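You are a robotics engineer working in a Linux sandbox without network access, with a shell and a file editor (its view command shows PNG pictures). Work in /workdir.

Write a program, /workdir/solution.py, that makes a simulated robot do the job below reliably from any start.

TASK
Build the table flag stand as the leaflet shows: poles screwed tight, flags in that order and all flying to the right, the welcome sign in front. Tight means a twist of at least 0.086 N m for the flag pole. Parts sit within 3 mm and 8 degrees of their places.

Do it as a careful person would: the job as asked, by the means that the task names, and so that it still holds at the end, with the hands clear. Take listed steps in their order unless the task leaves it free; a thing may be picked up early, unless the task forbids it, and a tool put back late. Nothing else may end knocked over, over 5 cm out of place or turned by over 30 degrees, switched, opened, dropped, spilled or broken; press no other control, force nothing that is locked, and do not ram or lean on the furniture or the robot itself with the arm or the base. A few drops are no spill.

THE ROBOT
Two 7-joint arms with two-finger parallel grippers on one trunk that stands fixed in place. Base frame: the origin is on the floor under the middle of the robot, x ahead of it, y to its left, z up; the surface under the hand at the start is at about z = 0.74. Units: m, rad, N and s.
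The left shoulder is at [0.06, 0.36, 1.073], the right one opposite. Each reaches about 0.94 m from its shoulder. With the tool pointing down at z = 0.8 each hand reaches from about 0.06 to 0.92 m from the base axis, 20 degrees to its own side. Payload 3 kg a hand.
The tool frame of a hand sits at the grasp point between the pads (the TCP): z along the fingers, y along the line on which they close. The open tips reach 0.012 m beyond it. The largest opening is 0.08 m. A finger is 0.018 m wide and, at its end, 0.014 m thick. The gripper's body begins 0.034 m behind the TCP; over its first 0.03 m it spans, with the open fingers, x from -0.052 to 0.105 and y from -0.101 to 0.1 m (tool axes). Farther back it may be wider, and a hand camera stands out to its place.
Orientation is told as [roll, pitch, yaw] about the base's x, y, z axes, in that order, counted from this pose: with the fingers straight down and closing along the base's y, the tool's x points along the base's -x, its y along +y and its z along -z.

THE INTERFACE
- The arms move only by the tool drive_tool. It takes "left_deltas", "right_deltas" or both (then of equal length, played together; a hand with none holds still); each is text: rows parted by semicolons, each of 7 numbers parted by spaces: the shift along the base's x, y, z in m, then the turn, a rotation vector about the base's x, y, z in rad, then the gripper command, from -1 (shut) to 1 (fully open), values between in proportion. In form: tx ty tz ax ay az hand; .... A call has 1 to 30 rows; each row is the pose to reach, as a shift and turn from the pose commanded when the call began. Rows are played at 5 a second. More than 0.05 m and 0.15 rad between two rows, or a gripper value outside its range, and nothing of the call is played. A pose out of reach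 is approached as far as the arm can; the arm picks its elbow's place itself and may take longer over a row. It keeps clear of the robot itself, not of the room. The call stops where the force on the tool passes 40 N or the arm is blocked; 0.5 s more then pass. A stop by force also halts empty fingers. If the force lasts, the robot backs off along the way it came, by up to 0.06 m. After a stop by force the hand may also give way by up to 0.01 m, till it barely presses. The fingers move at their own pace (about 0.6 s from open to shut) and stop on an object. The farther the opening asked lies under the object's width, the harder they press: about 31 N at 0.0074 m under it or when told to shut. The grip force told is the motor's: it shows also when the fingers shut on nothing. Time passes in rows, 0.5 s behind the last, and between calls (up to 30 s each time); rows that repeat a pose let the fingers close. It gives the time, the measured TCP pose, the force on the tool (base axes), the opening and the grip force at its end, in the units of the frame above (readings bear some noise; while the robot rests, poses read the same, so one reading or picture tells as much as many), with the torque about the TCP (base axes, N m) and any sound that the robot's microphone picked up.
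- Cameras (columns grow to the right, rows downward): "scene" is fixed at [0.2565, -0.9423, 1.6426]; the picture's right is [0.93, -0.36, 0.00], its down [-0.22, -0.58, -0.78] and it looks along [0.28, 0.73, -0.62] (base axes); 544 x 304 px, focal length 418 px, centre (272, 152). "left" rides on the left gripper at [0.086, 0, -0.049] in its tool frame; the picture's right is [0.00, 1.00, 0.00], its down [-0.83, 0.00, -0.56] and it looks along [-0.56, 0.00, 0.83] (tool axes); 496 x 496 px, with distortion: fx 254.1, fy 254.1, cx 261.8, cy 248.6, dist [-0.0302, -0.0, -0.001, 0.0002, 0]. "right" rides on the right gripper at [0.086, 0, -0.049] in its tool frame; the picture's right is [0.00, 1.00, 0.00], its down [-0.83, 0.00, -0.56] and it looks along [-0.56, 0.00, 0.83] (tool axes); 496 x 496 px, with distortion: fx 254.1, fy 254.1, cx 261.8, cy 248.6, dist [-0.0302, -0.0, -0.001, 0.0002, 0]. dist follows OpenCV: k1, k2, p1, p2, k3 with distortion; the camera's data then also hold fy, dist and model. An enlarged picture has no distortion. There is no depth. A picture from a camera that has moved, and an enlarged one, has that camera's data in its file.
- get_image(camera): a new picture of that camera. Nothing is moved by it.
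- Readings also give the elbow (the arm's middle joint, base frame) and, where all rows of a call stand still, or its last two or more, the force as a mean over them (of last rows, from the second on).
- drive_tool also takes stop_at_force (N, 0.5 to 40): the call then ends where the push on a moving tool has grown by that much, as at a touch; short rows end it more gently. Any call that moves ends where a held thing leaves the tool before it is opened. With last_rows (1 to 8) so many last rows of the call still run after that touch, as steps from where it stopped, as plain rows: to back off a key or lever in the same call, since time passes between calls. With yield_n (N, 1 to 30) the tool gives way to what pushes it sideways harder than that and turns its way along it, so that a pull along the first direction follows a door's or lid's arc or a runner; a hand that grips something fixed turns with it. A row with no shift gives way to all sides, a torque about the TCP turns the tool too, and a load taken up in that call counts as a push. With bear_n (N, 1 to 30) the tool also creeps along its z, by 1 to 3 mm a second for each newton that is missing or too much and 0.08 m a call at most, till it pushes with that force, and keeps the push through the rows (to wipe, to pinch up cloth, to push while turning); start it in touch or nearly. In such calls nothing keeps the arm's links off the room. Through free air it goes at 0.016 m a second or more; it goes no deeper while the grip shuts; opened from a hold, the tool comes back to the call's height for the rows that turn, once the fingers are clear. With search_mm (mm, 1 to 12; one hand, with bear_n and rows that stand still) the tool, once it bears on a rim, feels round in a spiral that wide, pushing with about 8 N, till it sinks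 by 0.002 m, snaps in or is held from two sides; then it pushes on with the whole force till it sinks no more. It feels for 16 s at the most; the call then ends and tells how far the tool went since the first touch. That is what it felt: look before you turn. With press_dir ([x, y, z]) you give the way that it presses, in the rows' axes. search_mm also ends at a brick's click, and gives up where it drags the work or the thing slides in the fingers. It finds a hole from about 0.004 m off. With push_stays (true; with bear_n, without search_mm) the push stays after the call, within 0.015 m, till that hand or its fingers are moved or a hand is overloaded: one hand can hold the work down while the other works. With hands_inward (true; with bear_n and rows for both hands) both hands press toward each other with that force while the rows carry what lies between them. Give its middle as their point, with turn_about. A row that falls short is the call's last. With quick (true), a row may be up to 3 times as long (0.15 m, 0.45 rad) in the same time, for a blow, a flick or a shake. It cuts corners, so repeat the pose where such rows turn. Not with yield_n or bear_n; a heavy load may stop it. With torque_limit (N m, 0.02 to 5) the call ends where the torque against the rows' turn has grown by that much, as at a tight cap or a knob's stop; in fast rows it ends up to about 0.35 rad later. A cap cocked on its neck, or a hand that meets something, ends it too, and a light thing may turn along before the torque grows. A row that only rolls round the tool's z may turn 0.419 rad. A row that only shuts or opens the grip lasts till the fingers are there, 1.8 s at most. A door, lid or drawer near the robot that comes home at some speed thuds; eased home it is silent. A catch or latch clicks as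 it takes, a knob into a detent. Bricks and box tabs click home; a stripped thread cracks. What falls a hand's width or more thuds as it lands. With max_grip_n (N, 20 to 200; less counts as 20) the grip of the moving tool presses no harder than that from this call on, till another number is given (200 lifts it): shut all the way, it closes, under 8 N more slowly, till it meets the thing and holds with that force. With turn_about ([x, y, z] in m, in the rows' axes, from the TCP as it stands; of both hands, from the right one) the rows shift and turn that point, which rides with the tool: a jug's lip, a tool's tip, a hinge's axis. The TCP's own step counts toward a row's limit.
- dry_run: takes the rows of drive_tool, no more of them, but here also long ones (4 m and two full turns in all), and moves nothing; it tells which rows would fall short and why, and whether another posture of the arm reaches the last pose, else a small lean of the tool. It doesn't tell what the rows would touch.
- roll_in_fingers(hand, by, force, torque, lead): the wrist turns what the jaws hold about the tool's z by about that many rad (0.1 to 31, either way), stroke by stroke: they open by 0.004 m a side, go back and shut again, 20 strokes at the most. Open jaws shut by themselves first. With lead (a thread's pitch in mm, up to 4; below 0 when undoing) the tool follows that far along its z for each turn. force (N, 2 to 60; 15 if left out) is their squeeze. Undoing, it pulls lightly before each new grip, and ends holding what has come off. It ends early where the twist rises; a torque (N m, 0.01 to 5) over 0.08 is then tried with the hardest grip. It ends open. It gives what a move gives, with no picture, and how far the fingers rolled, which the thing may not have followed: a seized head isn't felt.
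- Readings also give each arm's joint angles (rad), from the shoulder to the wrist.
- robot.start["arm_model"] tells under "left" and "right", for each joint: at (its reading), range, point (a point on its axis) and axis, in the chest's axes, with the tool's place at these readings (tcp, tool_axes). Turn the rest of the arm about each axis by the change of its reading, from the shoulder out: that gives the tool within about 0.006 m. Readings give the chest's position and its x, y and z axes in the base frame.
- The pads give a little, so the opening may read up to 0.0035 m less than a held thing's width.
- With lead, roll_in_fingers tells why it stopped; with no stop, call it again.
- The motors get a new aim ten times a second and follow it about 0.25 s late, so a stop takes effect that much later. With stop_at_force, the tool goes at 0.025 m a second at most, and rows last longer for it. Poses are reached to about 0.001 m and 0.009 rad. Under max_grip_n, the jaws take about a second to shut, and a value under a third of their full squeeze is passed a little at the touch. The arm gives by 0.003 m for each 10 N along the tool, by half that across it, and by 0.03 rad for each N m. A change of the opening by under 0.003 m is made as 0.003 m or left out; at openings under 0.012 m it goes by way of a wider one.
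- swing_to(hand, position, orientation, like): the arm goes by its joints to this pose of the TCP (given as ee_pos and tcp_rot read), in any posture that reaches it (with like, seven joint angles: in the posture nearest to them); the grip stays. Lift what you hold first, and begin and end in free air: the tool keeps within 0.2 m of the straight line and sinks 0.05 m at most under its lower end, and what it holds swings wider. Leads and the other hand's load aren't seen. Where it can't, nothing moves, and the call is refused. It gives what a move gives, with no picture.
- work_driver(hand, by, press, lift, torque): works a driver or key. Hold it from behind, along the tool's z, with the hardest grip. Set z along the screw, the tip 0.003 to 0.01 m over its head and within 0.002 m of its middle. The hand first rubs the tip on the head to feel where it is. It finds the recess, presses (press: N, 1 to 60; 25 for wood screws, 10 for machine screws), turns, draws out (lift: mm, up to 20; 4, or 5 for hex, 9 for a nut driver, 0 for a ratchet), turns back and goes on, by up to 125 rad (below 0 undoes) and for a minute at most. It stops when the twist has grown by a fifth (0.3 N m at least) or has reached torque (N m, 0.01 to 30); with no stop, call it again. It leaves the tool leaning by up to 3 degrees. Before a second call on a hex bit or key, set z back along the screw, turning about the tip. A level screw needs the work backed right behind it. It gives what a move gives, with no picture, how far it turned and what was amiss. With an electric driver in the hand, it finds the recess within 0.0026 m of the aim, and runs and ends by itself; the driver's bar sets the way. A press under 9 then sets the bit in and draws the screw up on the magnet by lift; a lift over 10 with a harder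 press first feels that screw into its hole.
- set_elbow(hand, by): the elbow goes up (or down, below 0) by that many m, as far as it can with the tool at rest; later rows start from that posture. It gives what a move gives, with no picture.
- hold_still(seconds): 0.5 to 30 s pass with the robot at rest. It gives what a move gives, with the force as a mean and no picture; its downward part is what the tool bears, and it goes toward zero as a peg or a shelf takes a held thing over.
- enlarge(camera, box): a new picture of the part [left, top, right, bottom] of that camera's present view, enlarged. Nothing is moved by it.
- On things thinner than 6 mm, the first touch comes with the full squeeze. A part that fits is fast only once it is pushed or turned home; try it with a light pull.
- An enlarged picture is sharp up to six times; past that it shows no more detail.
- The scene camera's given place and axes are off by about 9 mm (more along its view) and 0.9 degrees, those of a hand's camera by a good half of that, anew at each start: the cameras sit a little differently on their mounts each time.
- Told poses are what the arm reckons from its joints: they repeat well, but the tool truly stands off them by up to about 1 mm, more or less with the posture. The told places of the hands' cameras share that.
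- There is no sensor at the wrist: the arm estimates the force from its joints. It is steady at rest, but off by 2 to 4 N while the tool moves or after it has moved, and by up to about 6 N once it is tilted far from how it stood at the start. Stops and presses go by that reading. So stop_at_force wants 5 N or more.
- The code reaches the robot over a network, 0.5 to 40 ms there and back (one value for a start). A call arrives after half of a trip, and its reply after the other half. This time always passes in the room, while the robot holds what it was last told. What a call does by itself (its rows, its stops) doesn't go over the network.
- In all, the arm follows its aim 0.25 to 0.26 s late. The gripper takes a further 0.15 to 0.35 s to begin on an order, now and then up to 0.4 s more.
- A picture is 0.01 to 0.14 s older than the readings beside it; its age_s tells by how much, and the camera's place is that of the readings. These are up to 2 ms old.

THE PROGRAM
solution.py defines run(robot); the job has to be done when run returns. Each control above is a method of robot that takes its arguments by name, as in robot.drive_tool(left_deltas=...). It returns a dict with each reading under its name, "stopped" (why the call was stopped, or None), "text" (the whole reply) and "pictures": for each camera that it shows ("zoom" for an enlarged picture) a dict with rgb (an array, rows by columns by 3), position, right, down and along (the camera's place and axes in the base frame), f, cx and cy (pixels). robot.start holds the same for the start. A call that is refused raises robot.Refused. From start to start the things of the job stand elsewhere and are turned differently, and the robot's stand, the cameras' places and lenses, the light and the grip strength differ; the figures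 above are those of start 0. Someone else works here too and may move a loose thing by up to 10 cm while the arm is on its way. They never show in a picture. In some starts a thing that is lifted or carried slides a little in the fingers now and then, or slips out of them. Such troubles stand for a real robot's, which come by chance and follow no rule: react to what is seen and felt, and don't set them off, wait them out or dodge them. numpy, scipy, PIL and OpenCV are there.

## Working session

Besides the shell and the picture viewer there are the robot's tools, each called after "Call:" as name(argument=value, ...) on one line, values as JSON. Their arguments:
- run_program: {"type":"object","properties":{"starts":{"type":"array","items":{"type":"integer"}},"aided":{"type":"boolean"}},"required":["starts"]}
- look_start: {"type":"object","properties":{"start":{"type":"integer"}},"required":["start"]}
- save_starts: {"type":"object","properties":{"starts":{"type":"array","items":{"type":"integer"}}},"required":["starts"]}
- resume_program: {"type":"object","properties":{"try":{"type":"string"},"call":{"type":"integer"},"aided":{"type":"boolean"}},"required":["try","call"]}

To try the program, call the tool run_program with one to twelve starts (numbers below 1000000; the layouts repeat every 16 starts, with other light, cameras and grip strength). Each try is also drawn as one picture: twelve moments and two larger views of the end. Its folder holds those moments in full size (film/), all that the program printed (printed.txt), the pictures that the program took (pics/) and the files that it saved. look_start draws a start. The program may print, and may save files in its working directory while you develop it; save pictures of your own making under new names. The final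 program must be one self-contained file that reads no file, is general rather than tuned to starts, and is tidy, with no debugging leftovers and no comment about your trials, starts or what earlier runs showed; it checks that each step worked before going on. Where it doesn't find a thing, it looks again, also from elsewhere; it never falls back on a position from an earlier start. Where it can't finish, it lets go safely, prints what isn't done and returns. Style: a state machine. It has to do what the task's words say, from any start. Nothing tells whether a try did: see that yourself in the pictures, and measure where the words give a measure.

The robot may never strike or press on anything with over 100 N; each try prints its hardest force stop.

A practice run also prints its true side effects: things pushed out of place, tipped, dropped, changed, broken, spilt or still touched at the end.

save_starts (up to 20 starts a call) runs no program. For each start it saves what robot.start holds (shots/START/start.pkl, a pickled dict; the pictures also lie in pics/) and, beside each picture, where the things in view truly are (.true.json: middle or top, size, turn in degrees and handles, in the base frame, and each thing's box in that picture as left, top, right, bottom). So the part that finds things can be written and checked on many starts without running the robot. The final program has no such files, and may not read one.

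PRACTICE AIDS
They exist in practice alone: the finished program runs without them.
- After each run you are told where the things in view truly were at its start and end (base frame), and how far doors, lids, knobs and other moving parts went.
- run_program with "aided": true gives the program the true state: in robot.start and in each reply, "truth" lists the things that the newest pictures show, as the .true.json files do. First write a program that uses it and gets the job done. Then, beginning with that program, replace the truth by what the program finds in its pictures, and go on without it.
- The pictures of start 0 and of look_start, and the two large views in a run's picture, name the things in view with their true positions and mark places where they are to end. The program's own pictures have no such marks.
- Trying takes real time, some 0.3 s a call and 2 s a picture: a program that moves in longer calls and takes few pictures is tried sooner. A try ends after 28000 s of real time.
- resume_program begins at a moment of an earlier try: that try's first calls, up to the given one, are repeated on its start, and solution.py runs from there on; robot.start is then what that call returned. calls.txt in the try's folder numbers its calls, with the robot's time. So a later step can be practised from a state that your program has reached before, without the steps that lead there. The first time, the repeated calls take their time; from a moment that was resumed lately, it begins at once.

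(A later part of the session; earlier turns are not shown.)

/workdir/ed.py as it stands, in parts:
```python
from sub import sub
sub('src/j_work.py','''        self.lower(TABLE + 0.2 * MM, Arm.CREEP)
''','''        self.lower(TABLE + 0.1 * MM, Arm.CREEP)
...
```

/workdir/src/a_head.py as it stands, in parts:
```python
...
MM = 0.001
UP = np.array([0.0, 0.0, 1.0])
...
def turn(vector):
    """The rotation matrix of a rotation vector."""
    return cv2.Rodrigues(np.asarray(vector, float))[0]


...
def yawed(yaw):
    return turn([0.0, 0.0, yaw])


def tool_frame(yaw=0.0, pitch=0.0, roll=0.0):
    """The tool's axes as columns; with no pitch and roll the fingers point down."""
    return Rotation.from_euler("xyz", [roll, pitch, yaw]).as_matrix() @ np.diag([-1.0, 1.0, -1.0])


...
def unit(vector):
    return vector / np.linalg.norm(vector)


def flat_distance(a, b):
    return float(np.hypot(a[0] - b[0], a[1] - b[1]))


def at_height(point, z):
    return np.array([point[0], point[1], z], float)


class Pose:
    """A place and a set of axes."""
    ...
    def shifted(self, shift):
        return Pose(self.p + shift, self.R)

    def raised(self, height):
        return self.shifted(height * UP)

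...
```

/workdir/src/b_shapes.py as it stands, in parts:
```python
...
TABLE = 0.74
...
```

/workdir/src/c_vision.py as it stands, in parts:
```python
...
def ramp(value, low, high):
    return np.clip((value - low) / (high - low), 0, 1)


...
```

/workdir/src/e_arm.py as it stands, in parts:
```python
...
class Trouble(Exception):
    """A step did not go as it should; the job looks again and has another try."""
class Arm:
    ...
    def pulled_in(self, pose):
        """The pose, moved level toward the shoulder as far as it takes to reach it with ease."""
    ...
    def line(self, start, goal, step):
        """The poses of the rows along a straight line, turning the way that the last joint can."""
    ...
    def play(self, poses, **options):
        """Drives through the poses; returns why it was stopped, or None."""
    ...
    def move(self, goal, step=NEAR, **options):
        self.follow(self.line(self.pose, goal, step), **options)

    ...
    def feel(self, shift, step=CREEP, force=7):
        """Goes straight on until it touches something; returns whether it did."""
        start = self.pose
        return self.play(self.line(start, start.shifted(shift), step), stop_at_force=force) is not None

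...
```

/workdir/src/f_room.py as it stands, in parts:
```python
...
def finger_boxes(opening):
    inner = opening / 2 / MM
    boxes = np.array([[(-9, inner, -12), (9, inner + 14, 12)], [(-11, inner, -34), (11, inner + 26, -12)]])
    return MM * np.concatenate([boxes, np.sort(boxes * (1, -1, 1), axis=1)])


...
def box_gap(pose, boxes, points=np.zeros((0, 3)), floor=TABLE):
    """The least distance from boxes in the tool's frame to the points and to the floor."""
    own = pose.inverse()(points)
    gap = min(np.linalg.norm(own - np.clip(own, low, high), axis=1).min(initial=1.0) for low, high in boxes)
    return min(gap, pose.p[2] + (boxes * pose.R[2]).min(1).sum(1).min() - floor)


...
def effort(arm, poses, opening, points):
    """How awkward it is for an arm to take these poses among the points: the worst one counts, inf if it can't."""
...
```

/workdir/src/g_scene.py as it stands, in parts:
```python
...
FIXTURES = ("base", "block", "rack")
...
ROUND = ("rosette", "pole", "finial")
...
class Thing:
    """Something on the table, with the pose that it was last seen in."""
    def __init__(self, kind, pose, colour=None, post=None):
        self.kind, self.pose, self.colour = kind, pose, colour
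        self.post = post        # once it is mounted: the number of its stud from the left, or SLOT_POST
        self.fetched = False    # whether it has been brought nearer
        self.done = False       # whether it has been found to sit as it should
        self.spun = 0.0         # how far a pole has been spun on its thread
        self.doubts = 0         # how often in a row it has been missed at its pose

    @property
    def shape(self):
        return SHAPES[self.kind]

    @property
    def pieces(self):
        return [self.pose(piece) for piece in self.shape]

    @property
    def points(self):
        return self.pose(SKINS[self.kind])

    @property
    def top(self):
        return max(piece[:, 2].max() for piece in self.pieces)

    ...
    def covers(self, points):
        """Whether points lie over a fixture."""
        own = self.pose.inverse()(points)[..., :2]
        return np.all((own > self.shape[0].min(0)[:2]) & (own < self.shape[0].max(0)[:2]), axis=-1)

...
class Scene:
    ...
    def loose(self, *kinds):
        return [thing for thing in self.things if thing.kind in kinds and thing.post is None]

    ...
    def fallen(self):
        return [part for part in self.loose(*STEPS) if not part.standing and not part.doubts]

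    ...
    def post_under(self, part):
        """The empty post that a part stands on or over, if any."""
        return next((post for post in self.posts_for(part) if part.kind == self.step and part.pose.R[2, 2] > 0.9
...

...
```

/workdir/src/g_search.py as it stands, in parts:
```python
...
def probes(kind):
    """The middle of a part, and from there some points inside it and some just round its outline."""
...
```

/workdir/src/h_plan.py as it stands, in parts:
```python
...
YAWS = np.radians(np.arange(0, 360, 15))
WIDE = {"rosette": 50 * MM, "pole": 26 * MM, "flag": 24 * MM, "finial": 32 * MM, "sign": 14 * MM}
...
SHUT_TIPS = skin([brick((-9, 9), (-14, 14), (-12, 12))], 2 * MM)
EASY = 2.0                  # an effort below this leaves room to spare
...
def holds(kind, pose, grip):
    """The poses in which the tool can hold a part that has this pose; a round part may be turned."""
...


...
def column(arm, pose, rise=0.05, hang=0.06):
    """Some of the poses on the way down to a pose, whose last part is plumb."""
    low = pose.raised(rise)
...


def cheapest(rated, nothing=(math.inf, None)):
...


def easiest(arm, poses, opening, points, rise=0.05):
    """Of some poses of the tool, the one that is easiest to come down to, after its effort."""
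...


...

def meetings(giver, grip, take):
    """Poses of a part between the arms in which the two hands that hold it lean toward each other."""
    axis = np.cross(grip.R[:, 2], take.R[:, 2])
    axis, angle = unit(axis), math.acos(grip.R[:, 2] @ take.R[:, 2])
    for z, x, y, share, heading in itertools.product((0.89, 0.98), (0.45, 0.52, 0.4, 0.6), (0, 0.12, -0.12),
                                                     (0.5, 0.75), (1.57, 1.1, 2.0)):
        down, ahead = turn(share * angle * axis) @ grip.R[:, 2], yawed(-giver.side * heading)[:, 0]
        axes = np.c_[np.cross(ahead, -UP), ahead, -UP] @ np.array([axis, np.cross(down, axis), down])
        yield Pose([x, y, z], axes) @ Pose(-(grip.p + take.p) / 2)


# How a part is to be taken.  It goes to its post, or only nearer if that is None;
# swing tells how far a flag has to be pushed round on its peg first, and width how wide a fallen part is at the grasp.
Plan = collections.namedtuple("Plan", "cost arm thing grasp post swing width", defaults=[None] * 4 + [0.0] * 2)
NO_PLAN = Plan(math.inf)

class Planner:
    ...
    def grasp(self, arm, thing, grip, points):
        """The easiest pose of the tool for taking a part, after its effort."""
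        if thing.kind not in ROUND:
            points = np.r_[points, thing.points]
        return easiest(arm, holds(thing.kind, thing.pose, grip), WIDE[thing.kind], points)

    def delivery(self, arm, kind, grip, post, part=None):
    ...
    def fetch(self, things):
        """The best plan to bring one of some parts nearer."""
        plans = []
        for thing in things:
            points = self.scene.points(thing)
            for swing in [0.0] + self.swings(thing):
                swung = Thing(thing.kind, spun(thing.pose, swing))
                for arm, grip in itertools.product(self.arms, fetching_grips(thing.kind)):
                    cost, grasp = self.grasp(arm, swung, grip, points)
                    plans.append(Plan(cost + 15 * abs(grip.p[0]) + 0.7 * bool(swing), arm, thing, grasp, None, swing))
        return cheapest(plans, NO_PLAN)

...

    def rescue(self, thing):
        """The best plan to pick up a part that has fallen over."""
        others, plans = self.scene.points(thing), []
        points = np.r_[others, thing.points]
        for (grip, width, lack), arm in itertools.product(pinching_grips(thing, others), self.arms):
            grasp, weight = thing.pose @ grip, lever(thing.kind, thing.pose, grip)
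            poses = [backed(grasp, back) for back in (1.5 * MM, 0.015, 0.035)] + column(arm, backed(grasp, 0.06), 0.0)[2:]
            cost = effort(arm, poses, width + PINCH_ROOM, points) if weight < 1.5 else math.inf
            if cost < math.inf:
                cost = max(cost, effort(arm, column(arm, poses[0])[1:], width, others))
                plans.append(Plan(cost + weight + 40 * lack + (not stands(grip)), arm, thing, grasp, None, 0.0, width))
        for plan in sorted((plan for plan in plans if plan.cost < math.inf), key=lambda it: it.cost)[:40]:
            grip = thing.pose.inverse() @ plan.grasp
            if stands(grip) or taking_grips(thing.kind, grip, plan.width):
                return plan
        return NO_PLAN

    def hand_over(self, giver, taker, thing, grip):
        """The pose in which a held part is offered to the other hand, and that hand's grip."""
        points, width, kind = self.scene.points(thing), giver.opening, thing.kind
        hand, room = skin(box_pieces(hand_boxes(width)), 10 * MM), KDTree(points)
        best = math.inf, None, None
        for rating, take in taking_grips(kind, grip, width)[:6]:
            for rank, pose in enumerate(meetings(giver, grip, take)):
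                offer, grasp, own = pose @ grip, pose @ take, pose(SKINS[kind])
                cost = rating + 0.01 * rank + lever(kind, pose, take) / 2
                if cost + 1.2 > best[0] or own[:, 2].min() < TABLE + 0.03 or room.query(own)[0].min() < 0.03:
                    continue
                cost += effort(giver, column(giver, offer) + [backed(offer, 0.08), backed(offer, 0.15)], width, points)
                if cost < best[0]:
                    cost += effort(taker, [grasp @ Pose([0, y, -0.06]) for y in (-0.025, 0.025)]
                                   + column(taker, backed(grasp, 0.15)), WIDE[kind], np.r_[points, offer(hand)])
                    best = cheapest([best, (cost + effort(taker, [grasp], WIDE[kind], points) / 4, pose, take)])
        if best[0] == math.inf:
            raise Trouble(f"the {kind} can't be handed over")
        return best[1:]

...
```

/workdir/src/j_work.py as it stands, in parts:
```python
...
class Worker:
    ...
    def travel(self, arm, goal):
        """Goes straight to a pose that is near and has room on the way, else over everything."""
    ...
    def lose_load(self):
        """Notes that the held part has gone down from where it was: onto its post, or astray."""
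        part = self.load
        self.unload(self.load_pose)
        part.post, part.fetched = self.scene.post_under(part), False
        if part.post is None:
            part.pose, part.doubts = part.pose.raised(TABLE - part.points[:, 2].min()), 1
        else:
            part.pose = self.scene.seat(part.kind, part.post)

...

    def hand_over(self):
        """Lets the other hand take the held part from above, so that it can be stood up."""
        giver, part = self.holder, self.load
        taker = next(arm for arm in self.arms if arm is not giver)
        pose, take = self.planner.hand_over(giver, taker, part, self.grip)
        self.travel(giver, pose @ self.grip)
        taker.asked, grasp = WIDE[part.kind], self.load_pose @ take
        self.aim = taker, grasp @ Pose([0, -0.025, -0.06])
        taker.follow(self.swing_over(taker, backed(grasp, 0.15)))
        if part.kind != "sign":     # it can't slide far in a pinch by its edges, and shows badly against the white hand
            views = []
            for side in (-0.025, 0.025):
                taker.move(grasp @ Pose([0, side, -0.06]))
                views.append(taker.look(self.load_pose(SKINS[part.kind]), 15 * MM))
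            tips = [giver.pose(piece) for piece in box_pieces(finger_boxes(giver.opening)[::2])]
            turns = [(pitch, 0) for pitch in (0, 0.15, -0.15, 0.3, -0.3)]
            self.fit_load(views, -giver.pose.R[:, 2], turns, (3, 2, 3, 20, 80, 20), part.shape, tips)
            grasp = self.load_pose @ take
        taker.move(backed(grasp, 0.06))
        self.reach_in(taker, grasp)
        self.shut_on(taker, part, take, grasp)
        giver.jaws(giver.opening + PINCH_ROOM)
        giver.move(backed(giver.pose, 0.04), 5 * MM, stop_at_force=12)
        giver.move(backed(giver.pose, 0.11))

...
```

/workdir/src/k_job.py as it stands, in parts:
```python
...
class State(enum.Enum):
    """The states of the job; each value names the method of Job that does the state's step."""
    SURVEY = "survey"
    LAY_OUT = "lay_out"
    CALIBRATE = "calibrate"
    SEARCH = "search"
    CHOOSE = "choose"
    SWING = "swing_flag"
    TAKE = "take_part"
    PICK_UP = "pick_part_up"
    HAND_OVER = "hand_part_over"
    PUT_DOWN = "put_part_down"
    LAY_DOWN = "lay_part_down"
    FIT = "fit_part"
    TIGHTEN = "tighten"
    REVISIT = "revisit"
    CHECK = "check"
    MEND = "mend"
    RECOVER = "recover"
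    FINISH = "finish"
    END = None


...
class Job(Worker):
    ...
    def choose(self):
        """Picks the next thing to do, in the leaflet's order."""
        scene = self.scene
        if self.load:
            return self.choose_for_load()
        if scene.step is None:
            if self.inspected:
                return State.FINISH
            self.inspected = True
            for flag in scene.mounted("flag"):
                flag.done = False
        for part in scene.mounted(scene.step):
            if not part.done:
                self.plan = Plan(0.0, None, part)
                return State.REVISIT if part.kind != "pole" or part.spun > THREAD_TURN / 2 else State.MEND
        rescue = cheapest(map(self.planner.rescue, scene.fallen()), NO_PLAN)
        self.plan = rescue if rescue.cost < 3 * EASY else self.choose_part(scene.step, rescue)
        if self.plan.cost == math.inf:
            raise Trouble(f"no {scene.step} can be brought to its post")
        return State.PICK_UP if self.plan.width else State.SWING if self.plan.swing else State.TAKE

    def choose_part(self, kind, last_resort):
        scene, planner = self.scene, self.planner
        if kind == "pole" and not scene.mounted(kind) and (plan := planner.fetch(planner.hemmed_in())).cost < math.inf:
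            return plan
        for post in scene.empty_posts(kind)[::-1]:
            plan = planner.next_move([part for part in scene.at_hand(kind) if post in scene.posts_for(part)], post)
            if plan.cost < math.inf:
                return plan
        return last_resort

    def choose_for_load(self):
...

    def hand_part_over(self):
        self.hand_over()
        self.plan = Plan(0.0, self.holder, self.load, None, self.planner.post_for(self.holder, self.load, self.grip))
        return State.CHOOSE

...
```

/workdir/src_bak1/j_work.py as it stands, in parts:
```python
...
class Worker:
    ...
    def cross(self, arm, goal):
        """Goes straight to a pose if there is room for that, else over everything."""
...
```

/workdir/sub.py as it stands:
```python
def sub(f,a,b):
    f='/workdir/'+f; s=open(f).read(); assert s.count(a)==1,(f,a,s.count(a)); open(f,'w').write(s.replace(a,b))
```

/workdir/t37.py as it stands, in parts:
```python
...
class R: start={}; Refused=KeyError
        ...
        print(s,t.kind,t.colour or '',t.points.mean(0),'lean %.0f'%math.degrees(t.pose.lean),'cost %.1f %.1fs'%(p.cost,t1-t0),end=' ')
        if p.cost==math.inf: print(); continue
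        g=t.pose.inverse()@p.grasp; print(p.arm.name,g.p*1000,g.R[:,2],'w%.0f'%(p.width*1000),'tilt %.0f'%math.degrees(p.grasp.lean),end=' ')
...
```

```bash
cd /workdir; python - <<'E'
from sub import sub
h='src/h_plan.py'
sub(h,'''def meetings(giver''','''def flattened(thing):
    """A fallen part's pose, turned about its middle until it lies flat."""
    up, middle = thing.pose.R[2], probes(thing.kind)[0]
    flat = unit(up * ((1, 1, 0) if thing.kind in ROUND else (0, 1, 0)) + 1e-9)
    axis = np.cross(flat, up)
    return thing.pose @ Pose(middle, turn(axis * math.atan2(np.linalg.norm(axis), flat @ up) / (np.linalg.norm(axis) + 1e-9))) @ Pose(-middle)


def footprint_depth(corners, points):
    """How far points lie inside the outline that some corners have, seen from above."""
    return -(np.c_[points[:, :2], np.ones(len(points))] @ ConvexHull(corners[:, :2]).equations.T).max(1)


def pressing(point, axes):
    """The pose in which the tips of shut fingers touch a point from above."""
    tips = SHUT_TIPS @ axes.T
    return Pose(point - tips[tips[:, 2] < tips[:, 2].min() + 1.5 * MM].mean(0), axes)


def meetings(giver''')
sub(h,'''    def rescue(self, thing):
        """The best plan to pick up a part that has fallen over."""
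        others, plans = self.scene.points(thing), []
''','''    def rescue(self, thing, others=None):
        """The best plan to pick up a part that has fallen over."""
        others, plans = self.scene.points(thing) if others is None else others, []
''')
sub(h,'''    def hand_over(self, giver''','''    def drag_goals(self, thing, flat):
        """Where a fallen part can be dragged to on a straight way, the roomiest and nearest places first."""
        others, corners, rated = self.scene.points(thing), flat.corners, []
        level = corners[:, 2].min()
        walls = others[(others[:, 2] > level + 4 * MM) & (others[:, 2] < level + 0.05)]
        walls = walls[footprint_depth(np.r_[corners, thing.corners], walls) < -2 * MM]
        for heading, length in itertools.product(YAWS, (0.03, 0.06, 0.09, 0.12, 0.15)):
            shift = length * yawed(heading)[:, 0]
            there = self.scene.laid(thing.kind, flat.pose.shifted(shift))
            middle, floor = there.points.mean(0), there.corners[:, 2].min()
            above = others[others[:, 2] > floor + 4 * MM]
            if (middle[0] > 0.37 and abs(middle[1]) < 0.5 and floor < level + MM
                    and footprint_depth(np.r_[corners, corners + shift], walls).max() < MM
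                    and footprint_depth(there.corners, above).max() < 0):
                room = np.linalg.norm(above[:, :2] - middle[:2], axis=1) + ramp(above[:, 2] - floor, 0.04, 0.0) * 0.04
                rated.append((8 * length + 15 * max(middle[0] - 0.68, 0) - 40 * min(room.min(), 0.11), there))
        return sorted(rated, key=lambda item: item[0])

    def drag(self, thing):
        """The effort, the arm and the two ends of a stroke that drags a fallen part to where it can be picked up."""
        others, flat = self.scene.points(thing), self.scene.laid(thing.kind, flattened(thing))
        middle, inner, _ = probes(thing.kind)
        spots = flat.pose((middle + 0.6 * np.r_[[[0, 0, 0]], inner[:4]]) * ((0, 0, 1) if thing.kind in ROUND else 1))
        spots[:, 2] = flat.top if thing.kind in ROUND else flat.corners[:, 2].min() + 5 * MM
        starts = [(effort(arm, column(arm, pose), 0.0, others) + 10 * flat_distance(spot, spots[0]), arm, pose)
                  for arm, spot, yaw, pitch in itertools.product(self.arms, spots, YAWS[::2], np.radians([0, 20, 35, -20]))
                  for pose in [pressing(spot, tool_frame(yaw, pitch))]]
        starts = sorted((start for start in starts if start[0] < math.inf), key=lambda item: item[0])[:25]
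        strokes = []
        for rating, there in self.drag_goals(thing, flat)[:15] if starts else ():
            way = there.pose.p - flat.pose.p
            cost, arm, start = cheapest(
                (cost + effort(arm, [pose.shifted(share * way * (1, 1, 0)) for share in (0.25, 0.5, 0.75)]
                               + column(arm, pose.shifted(way)), 0.0, others), arm, pose) for cost, arm, pose in starts)
            if cost < math.inf:
                cost += rating / 2 + min(self.rescue(there, others).cost, 10.0)
                strokes.append((cost, arm, start, start.shifted(way * (1, 1, 0))))
        return cheapest(strokes, (math.inf, None, None, None))

    def hand_over(self, giver''')
sub(h,'''        if thing.kind not in ROUND:
            points = np.r_[points, thing.points]
        return easiest(arm, holds(thing.kind, thing.pose, grip), WIDE[thing.kind], points)
''','''        poses = holds(thing.kind, thing.pose, grip)
        for other in self.scene.fallen():       # it must not get between the fingers
            poses = [pose for pose in poses if box_gap(pose, finger_boxes(0.0), other.points) > MM]
        return easiest(arm, poses, WIDE[thing.kind], points if thing.kind in ROUND else np.r_[points, thing.points])
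''')
s='src/g_scene.py'
sub(s,'''    @property
    def top(self):
        return max(piece[:, 2].max() for piece in self.pieces)
''','''    @property
    def corners(self):
        return np.concatenate(self.pieces)

    @property
    def top(self):
        return self.corners[:, 2].max()
''')
sub(s,'''        self.doubts = 0 ''','''        self.drags = 0          # how often it has been dragged since it fell
        self.doubts = 0 ''')
sub(s,'''    @property
    def slot(self):''','''    def laid(self, kind, pose):
        """A part as it would rest on the table or the fixture that is under its middle."""
        part = Thing(kind, pose)
        floor = max([TABLE] + [fixture.top for fixture in self.loose(*FIXTURES) if fixture.covers(part.points.mean(0))])
        return Thing(kind, pose.raised(floor - part.corners[:, 2].min()))

    @property
    def slot(self):''')
j='src/j_work.py'
sub(j,'''    def hand_over(self):''','''    def drag(self, arm, thing, start, end):
        """Presses the tips of shut fingers onto a fallen part, and draws it along."""
        arm.asked = 0.0
        self.travel(arm, arm.pulled_in(start.raised(0.06)))
        arm.move(start.raised(thing.top - start.p[2] + 25 * MM))
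        thing.doubts, thing.drags = 1, thing.drags + 1
        arm.feel(start.raised(-8 * MM).p - arm.pose.p, 2 * MM, 8)
        here, way = arm.pose, end.p - start.p
        arm.play([here] * 4 + arm.line(here, here.shifted(way), 4 * MM), bear_n=5, press_dir=(-UP).tolist())
        thing.pose = thing.pose.shifted(at_height(arm.pose.p - here.p, 0))
        arm.move(arm.pose.raised(0.06), 8 * MM)

    def hand_over(self):''')
sub(j,'part.post, part.fetched = self.scene.post_under(part), False','part.post, part.fetched, part.drags = self.scene.post_under(part), False, 0')
k='src/k_job.py'
sub(k,'''    HAND_OVER =''','''    DRAG = "drag_part"
    HAND_OVER =''')
sub(k,'''        self.plan = rescue if rescue.cost < 3 * EASY else self.choose_part(scene.step, rescue)
        if self.plan.cost == math.inf:
            raise Trouble(f"no {scene.step} can be brought to its post")
        return State.PICK_UP if self.plan.width else State.SWING if self.plan.swing else State.TAKE

    def choose_part(self, kind, last_resort):''','''        self.plan = rescue
        if rescue.cost > 3 * EASY:
            self.plan = self.choose_drag(2)
        if self.plan.cost == math.inf:
            self.plan = self.choose_part(scene.step)
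        if self.plan.cost == math.inf:
            self.plan = rescue if rescue.cost < math.inf else self.choose_drag(6)
        if self.plan.cost == math.inf:
            raise Trouble(f"no {scene.step} can be brought to its post")
        return State(self.plan.move)

    def choose_drag(self, most):
        return cheapest((self.planner.drag(part) for part in self.scene.fallen() if part.drags < most), NO_PLAN)

    def choose_part(self, kind):''')
sub(k,'''        return last_resort
''','''        return NO_PLAN
''')
sub(k,'''        return State(self.plan.move)
''','''        plan = self.plan
        return State.DRAG if plan.end else State.PICK_UP if plan.width else State.SWING if plan.swing else State.TAKE
''')
sub(k,'''    def hand_part_over(self):''','''    def drag_part(self):
        self.drag(self.plan.arm, self.plan.thing, self.plan.grasp, self.plan.end)
        return State.SURVEY

    def hand_part_over(self):''')
sub(h,'''# swing tells how far a flag has to be pushed round on its peg first, and width how wide a fallen part is at the grasp.
Plan = collections.namedtuple("Plan", "cost arm thing grasp post swing width", defaults=[None] * 4 + [0.0] * 2)
''','''# swing tells how far a flag has to be pushed round on its peg first.  For a fallen part,
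# width tells how wide it is at the grasp, or end where the tool is to drag it to.
Plan = collections.namedtuple("Plan", "cost arm thing grasp post swing width end", defaults=[None] * 7)
''')
sub(h,'''strokes.append((cost, arm, start, start.shifted(way * (1, 1, 0))))
        return cheapest(strokes, (math.inf, None, None, None))''','''plans.append(Plan(cost, arm, thing, start, end=start.shifted(way * (1, 1, 0))))
        return cheapest(plans, NO_PLAN)''')
sub(h,'''        strokes = []
        for rating''','''        plans = []
        for rating''')
sub(h,'''"""The effort, the arm and the two ends of a stroke that drags a fallen part to where it can be picked up."""''','''"""The best plan to drag a fallen part to where it can be picked up."""''')
sub(h,'arm, thing, grasp, None, 0.0, width))','arm, thing, grasp, width=width))')
sub('t37.py',"        if p.cost==math.inf: print(); continue","""        if p.cost>6:
            d=P.drag(t); print('drag %.1f %.1fs'%(d.cost,time.time()-t1),*((d.arm.name,d.grasp.p,(d.end.p-d.grasp.p),'tilt %.0f'%math.degrees(d.grasp.lean)) if d.arm else ())); continue""")
E
python build.py; python t37.py flag sign
```

```text
2564 lines
0 flag yellow [ 0.84 -0.13  0.76] lean 89 cost inf 0.1s drag inf 0.7s
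0 sign  [ 0.69 -0.1   0.75] lean 57 cost inf 0.1s drag inf 1.7s
1 sign  [ 0.69 -0.16  0.76] lean 88 cost 4.4 0.9s right [-52.43   9.52  18.  ] [ 0.42 -0.91  0.  ] w36 tilt 25 | take [ 0.  0. 39.] lean 0 at [0.44 0.15 0.89] tilts 68 23 21.3s
5 flag yellow [0.76 0.01 0.79] lean 43 cost inf 0.2s drag inf 1.1s
12 sign  [ 0.67 -0.1   0.76] lean 88 cost 5.1 1.0s right [-52.5    9.49  18.  ] [ 0.43 -0.9   0.  ] w36 tilt 25 | take [ 0.  0. 39.] lean 0 at [0.44 0.15 0.89] tilts 45 45 17.9s
14 flag red [ 0.67 -0.14  0.79] lean 46 cost inf 0.1s drag inf 1.0s
```

```bash
cd /workdir && wc -l src/*.py && cat src/a_head.py src/b_shapes.py
```

```text
   102 src/a_head.py
    59 src/b_shapes.py
   241 src/c_vision.py
   223 src/d_survey.py
   208 src/e_arm.py
    77 src/f_room.py
   155 src/g_scene.py
   178 src/g_search.py
   451 src/h_plan.py
   521 src/j_work.py
   349 src/k_job.py
  2564 total
"""Builds the table flag stand that the leaflet shows.

The program is a state machine (see Job at the end).  Everything is found with the
two hand cameras: a survey gives rough places, and every grasp and every fit is
measured again from close by, by laying a model's outline onto the pictures.
Lengths are in metres unless a name or a comment says mm.
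"""
import collections
import enum
import functools
import itertools
import math

import cv2
import numpy as np
from scipy.optimize import least_squares
from scipy.spatial import ConvexHull, KDTree
from scipy.spatial.transform import Rotation

MM = 0.001
UP = np.array([0.0, 0.0, 1.0])
HANDS = ("left", "right")


# ------------------------------------------------------------------ geometry

def turn(vector):
    """The rotation matrix of a rotation vector."""
    return cv2.Rodrigues(np.asarray(vector, float))[0]


def turn_of(matrix):
    """The rotation vector of a rotation matrix."""
    return Rotation.from_matrix(matrix).as_rotvec()


def yawed(yaw):
    return turn([0.0, 0.0, yaw])


def tool_frame(yaw=0.0, pitch=0.0, roll=0.0):
    """The tool's axes as columns; with no pitch and roll the fingers point down."""
    return Rotation.from_euler("xyz", [roll, pitch, yaw]).as_matrix() @ np.diag([-1.0, 1.0, -1.0])


def wrap(angle):
    return (angle + math.pi) % (2 * math.pi) - math.pi


def unit(vector):
    return vector / np.linalg.norm(vector)


def flat_distance(a, b):
    return float(np.hypot(a[0] - b[0], a[1] - b[1]))


def at_height(point, z):
    return np.array([point[0], point[1], z], float)


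class Pose:
    """A place and a set of axes."""

    def __init__(self, p, R=None):
        self.p = np.array(p, float)
        self.R = np.eye(3) if R is None else np.array(R, float)

    def __call__(self, points):
        return np.asarray(points, float) @ self.R.T + self.p

    def __matmul__(self, other):
        return Pose(self(other.p), self.R @ other.R)

    def inverse(self):
        return Pose(-self.R.T @ self.p, self.R.T)

    def shifted(self, shift):
        return Pose(self.p + shift, self.R)

    def raised(self, height):
        return self.shifted(height * UP)

    def nudged(self, x):
        """Shifted by x[:3] and turned by x[3:], both along its own axes."""
        return self @ Pose(x[:3], turn(x[3:]))

    @property
    def yaw(self):
        return math.atan2(-self.R[0, 1], self.R[1, 1])

    @property
    def lean(self):
        return math.acos(min(1.0, abs(self.R[2, 2])))


ORIGIN = Pose([0, 0, 0])


def spun(pose, angle):
    """A pose turned about its own z."""
    return Pose(pose.p, pose.R @ yawed(angle))

# ------------------------------------------------------------------ the parts
# A shape is a list of convex pieces, each given by its corners.

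def lathe(*rings, sides=36):
    """A round piece from (radius, height) pairs in mm."""
    a = np.linspace(0, 2 * math.pi, sides, endpoint=False)
    return MM * np.concatenate([np.c_[r * np.cos(a), r * np.sin(a), np.full(sides, z)] for r, z in rings])


def brick(x, y, z):
    """A box from its limits in mm."""
    return MM * np.array(list(itertools.product(x, y, z)), float)


TABLE = 0.74
TABLE_WIDTH = 1.25
ROSETTE_HEIGHT = 9 * MM
ROSETTE = [lathe((17, 0), (17, 7.5), (15.5, 9))]
BALL_HEIGHT = 22.8 * MM
FINIAL = [lathe((6.6, 0), (6.6, 14), (4.6, 16)),
          lathe(*[(8 * math.cos(a), 22.8 + 8 * math.sin(a)) for a in np.linspace(-1.5, 1.5, 17)])]
POLE_LENGTH = 185 * MM
SHOULDER_HEIGHT = 115 * MM
POLE = [lathe((8, 0), (8, 28), (6, 32)), lathe((5.9, 32), (5.9, 115)), lathe((2.8, 115), (2.8, 182.6), (1.7, 185))]
FLAG_HEIGHT = 56 * MM
FLAG = [lathe((5.65, 0), (5.65, 56)), brick((5, 85), (-0.7, 0.7), (0, 56))]
SIGN_HEIGHT = 36 * MM
SIGN = [brick((-60, 60), (-1.5, 1.5), (0, 36))]
SIGN_IN_SLOT = [brick((-60, 60), (-1.5, 1.5), (10, 36))]
SIGN_EDGE = [brick((-60, 60), (-1.5, 1.5), (36,))]

# The base's frame lies on its top face: x to the right and y to the back, seen from the front.
BASE = [brick((-190, 190), (-45, 45), (-30, 0))]
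BASE_TOP = TABLE + 30 * MM
STUD_HEIGHT = 19.2 * MM
STUD = [lathe((3, 0), (3, 17.4), (2, 19.2))]
STUD_PLACES = MM * np.array([[x, 8.0, 0.0] for x in (-150, -50, 50, 150)])
THREAD_TURN = 25.0      # in rad, from where a pole rests on its stud until it is down
SLOT_PLACE = MM * np.array([0.0, -31.0, 0.0])
SLOT_DEPTH = 10 * MM
SLOT = [brick((-61, 61), (-2.1, 2.1), (0,))]

BLOCK = [brick((-70, 70), (-70, 70), (-6, 24))]
BLOCK_TOP = TABLE + 30 * MM
BLOCK_FLOOR = TABLE + 6 * MM
BLOCK_HOLES = MM * np.array([[x, y, 0.0] for x in (-35, 35) for y in (-35, 35)])

# The rack's frame lies at the foot of its first flag, with x along the flags and y to the back.
RACK = [brick((-25, 115), (-68, 143), (-16, -2))]
RACK_TOP = TABLE + 16 * MM
PEG = [lathe((2.6, 0), (2.6, 25))]
SIGN_IN_RACK = MM * np.array([45.0, -45.0, -10.0])

# As the leaflet shows them, from left to right.
FLAG_ORDER = ("blue", "yellow", "red", "green")

# Tints as (log red/green, log green/blue), counted from the grey of the table.
FLAG_TINTS = {"green": (-0.75, 0.48), "red": (1.08, 0.08), "yellow": (0.26, 1.42), "blue": (-0.33, -0.56)}
```

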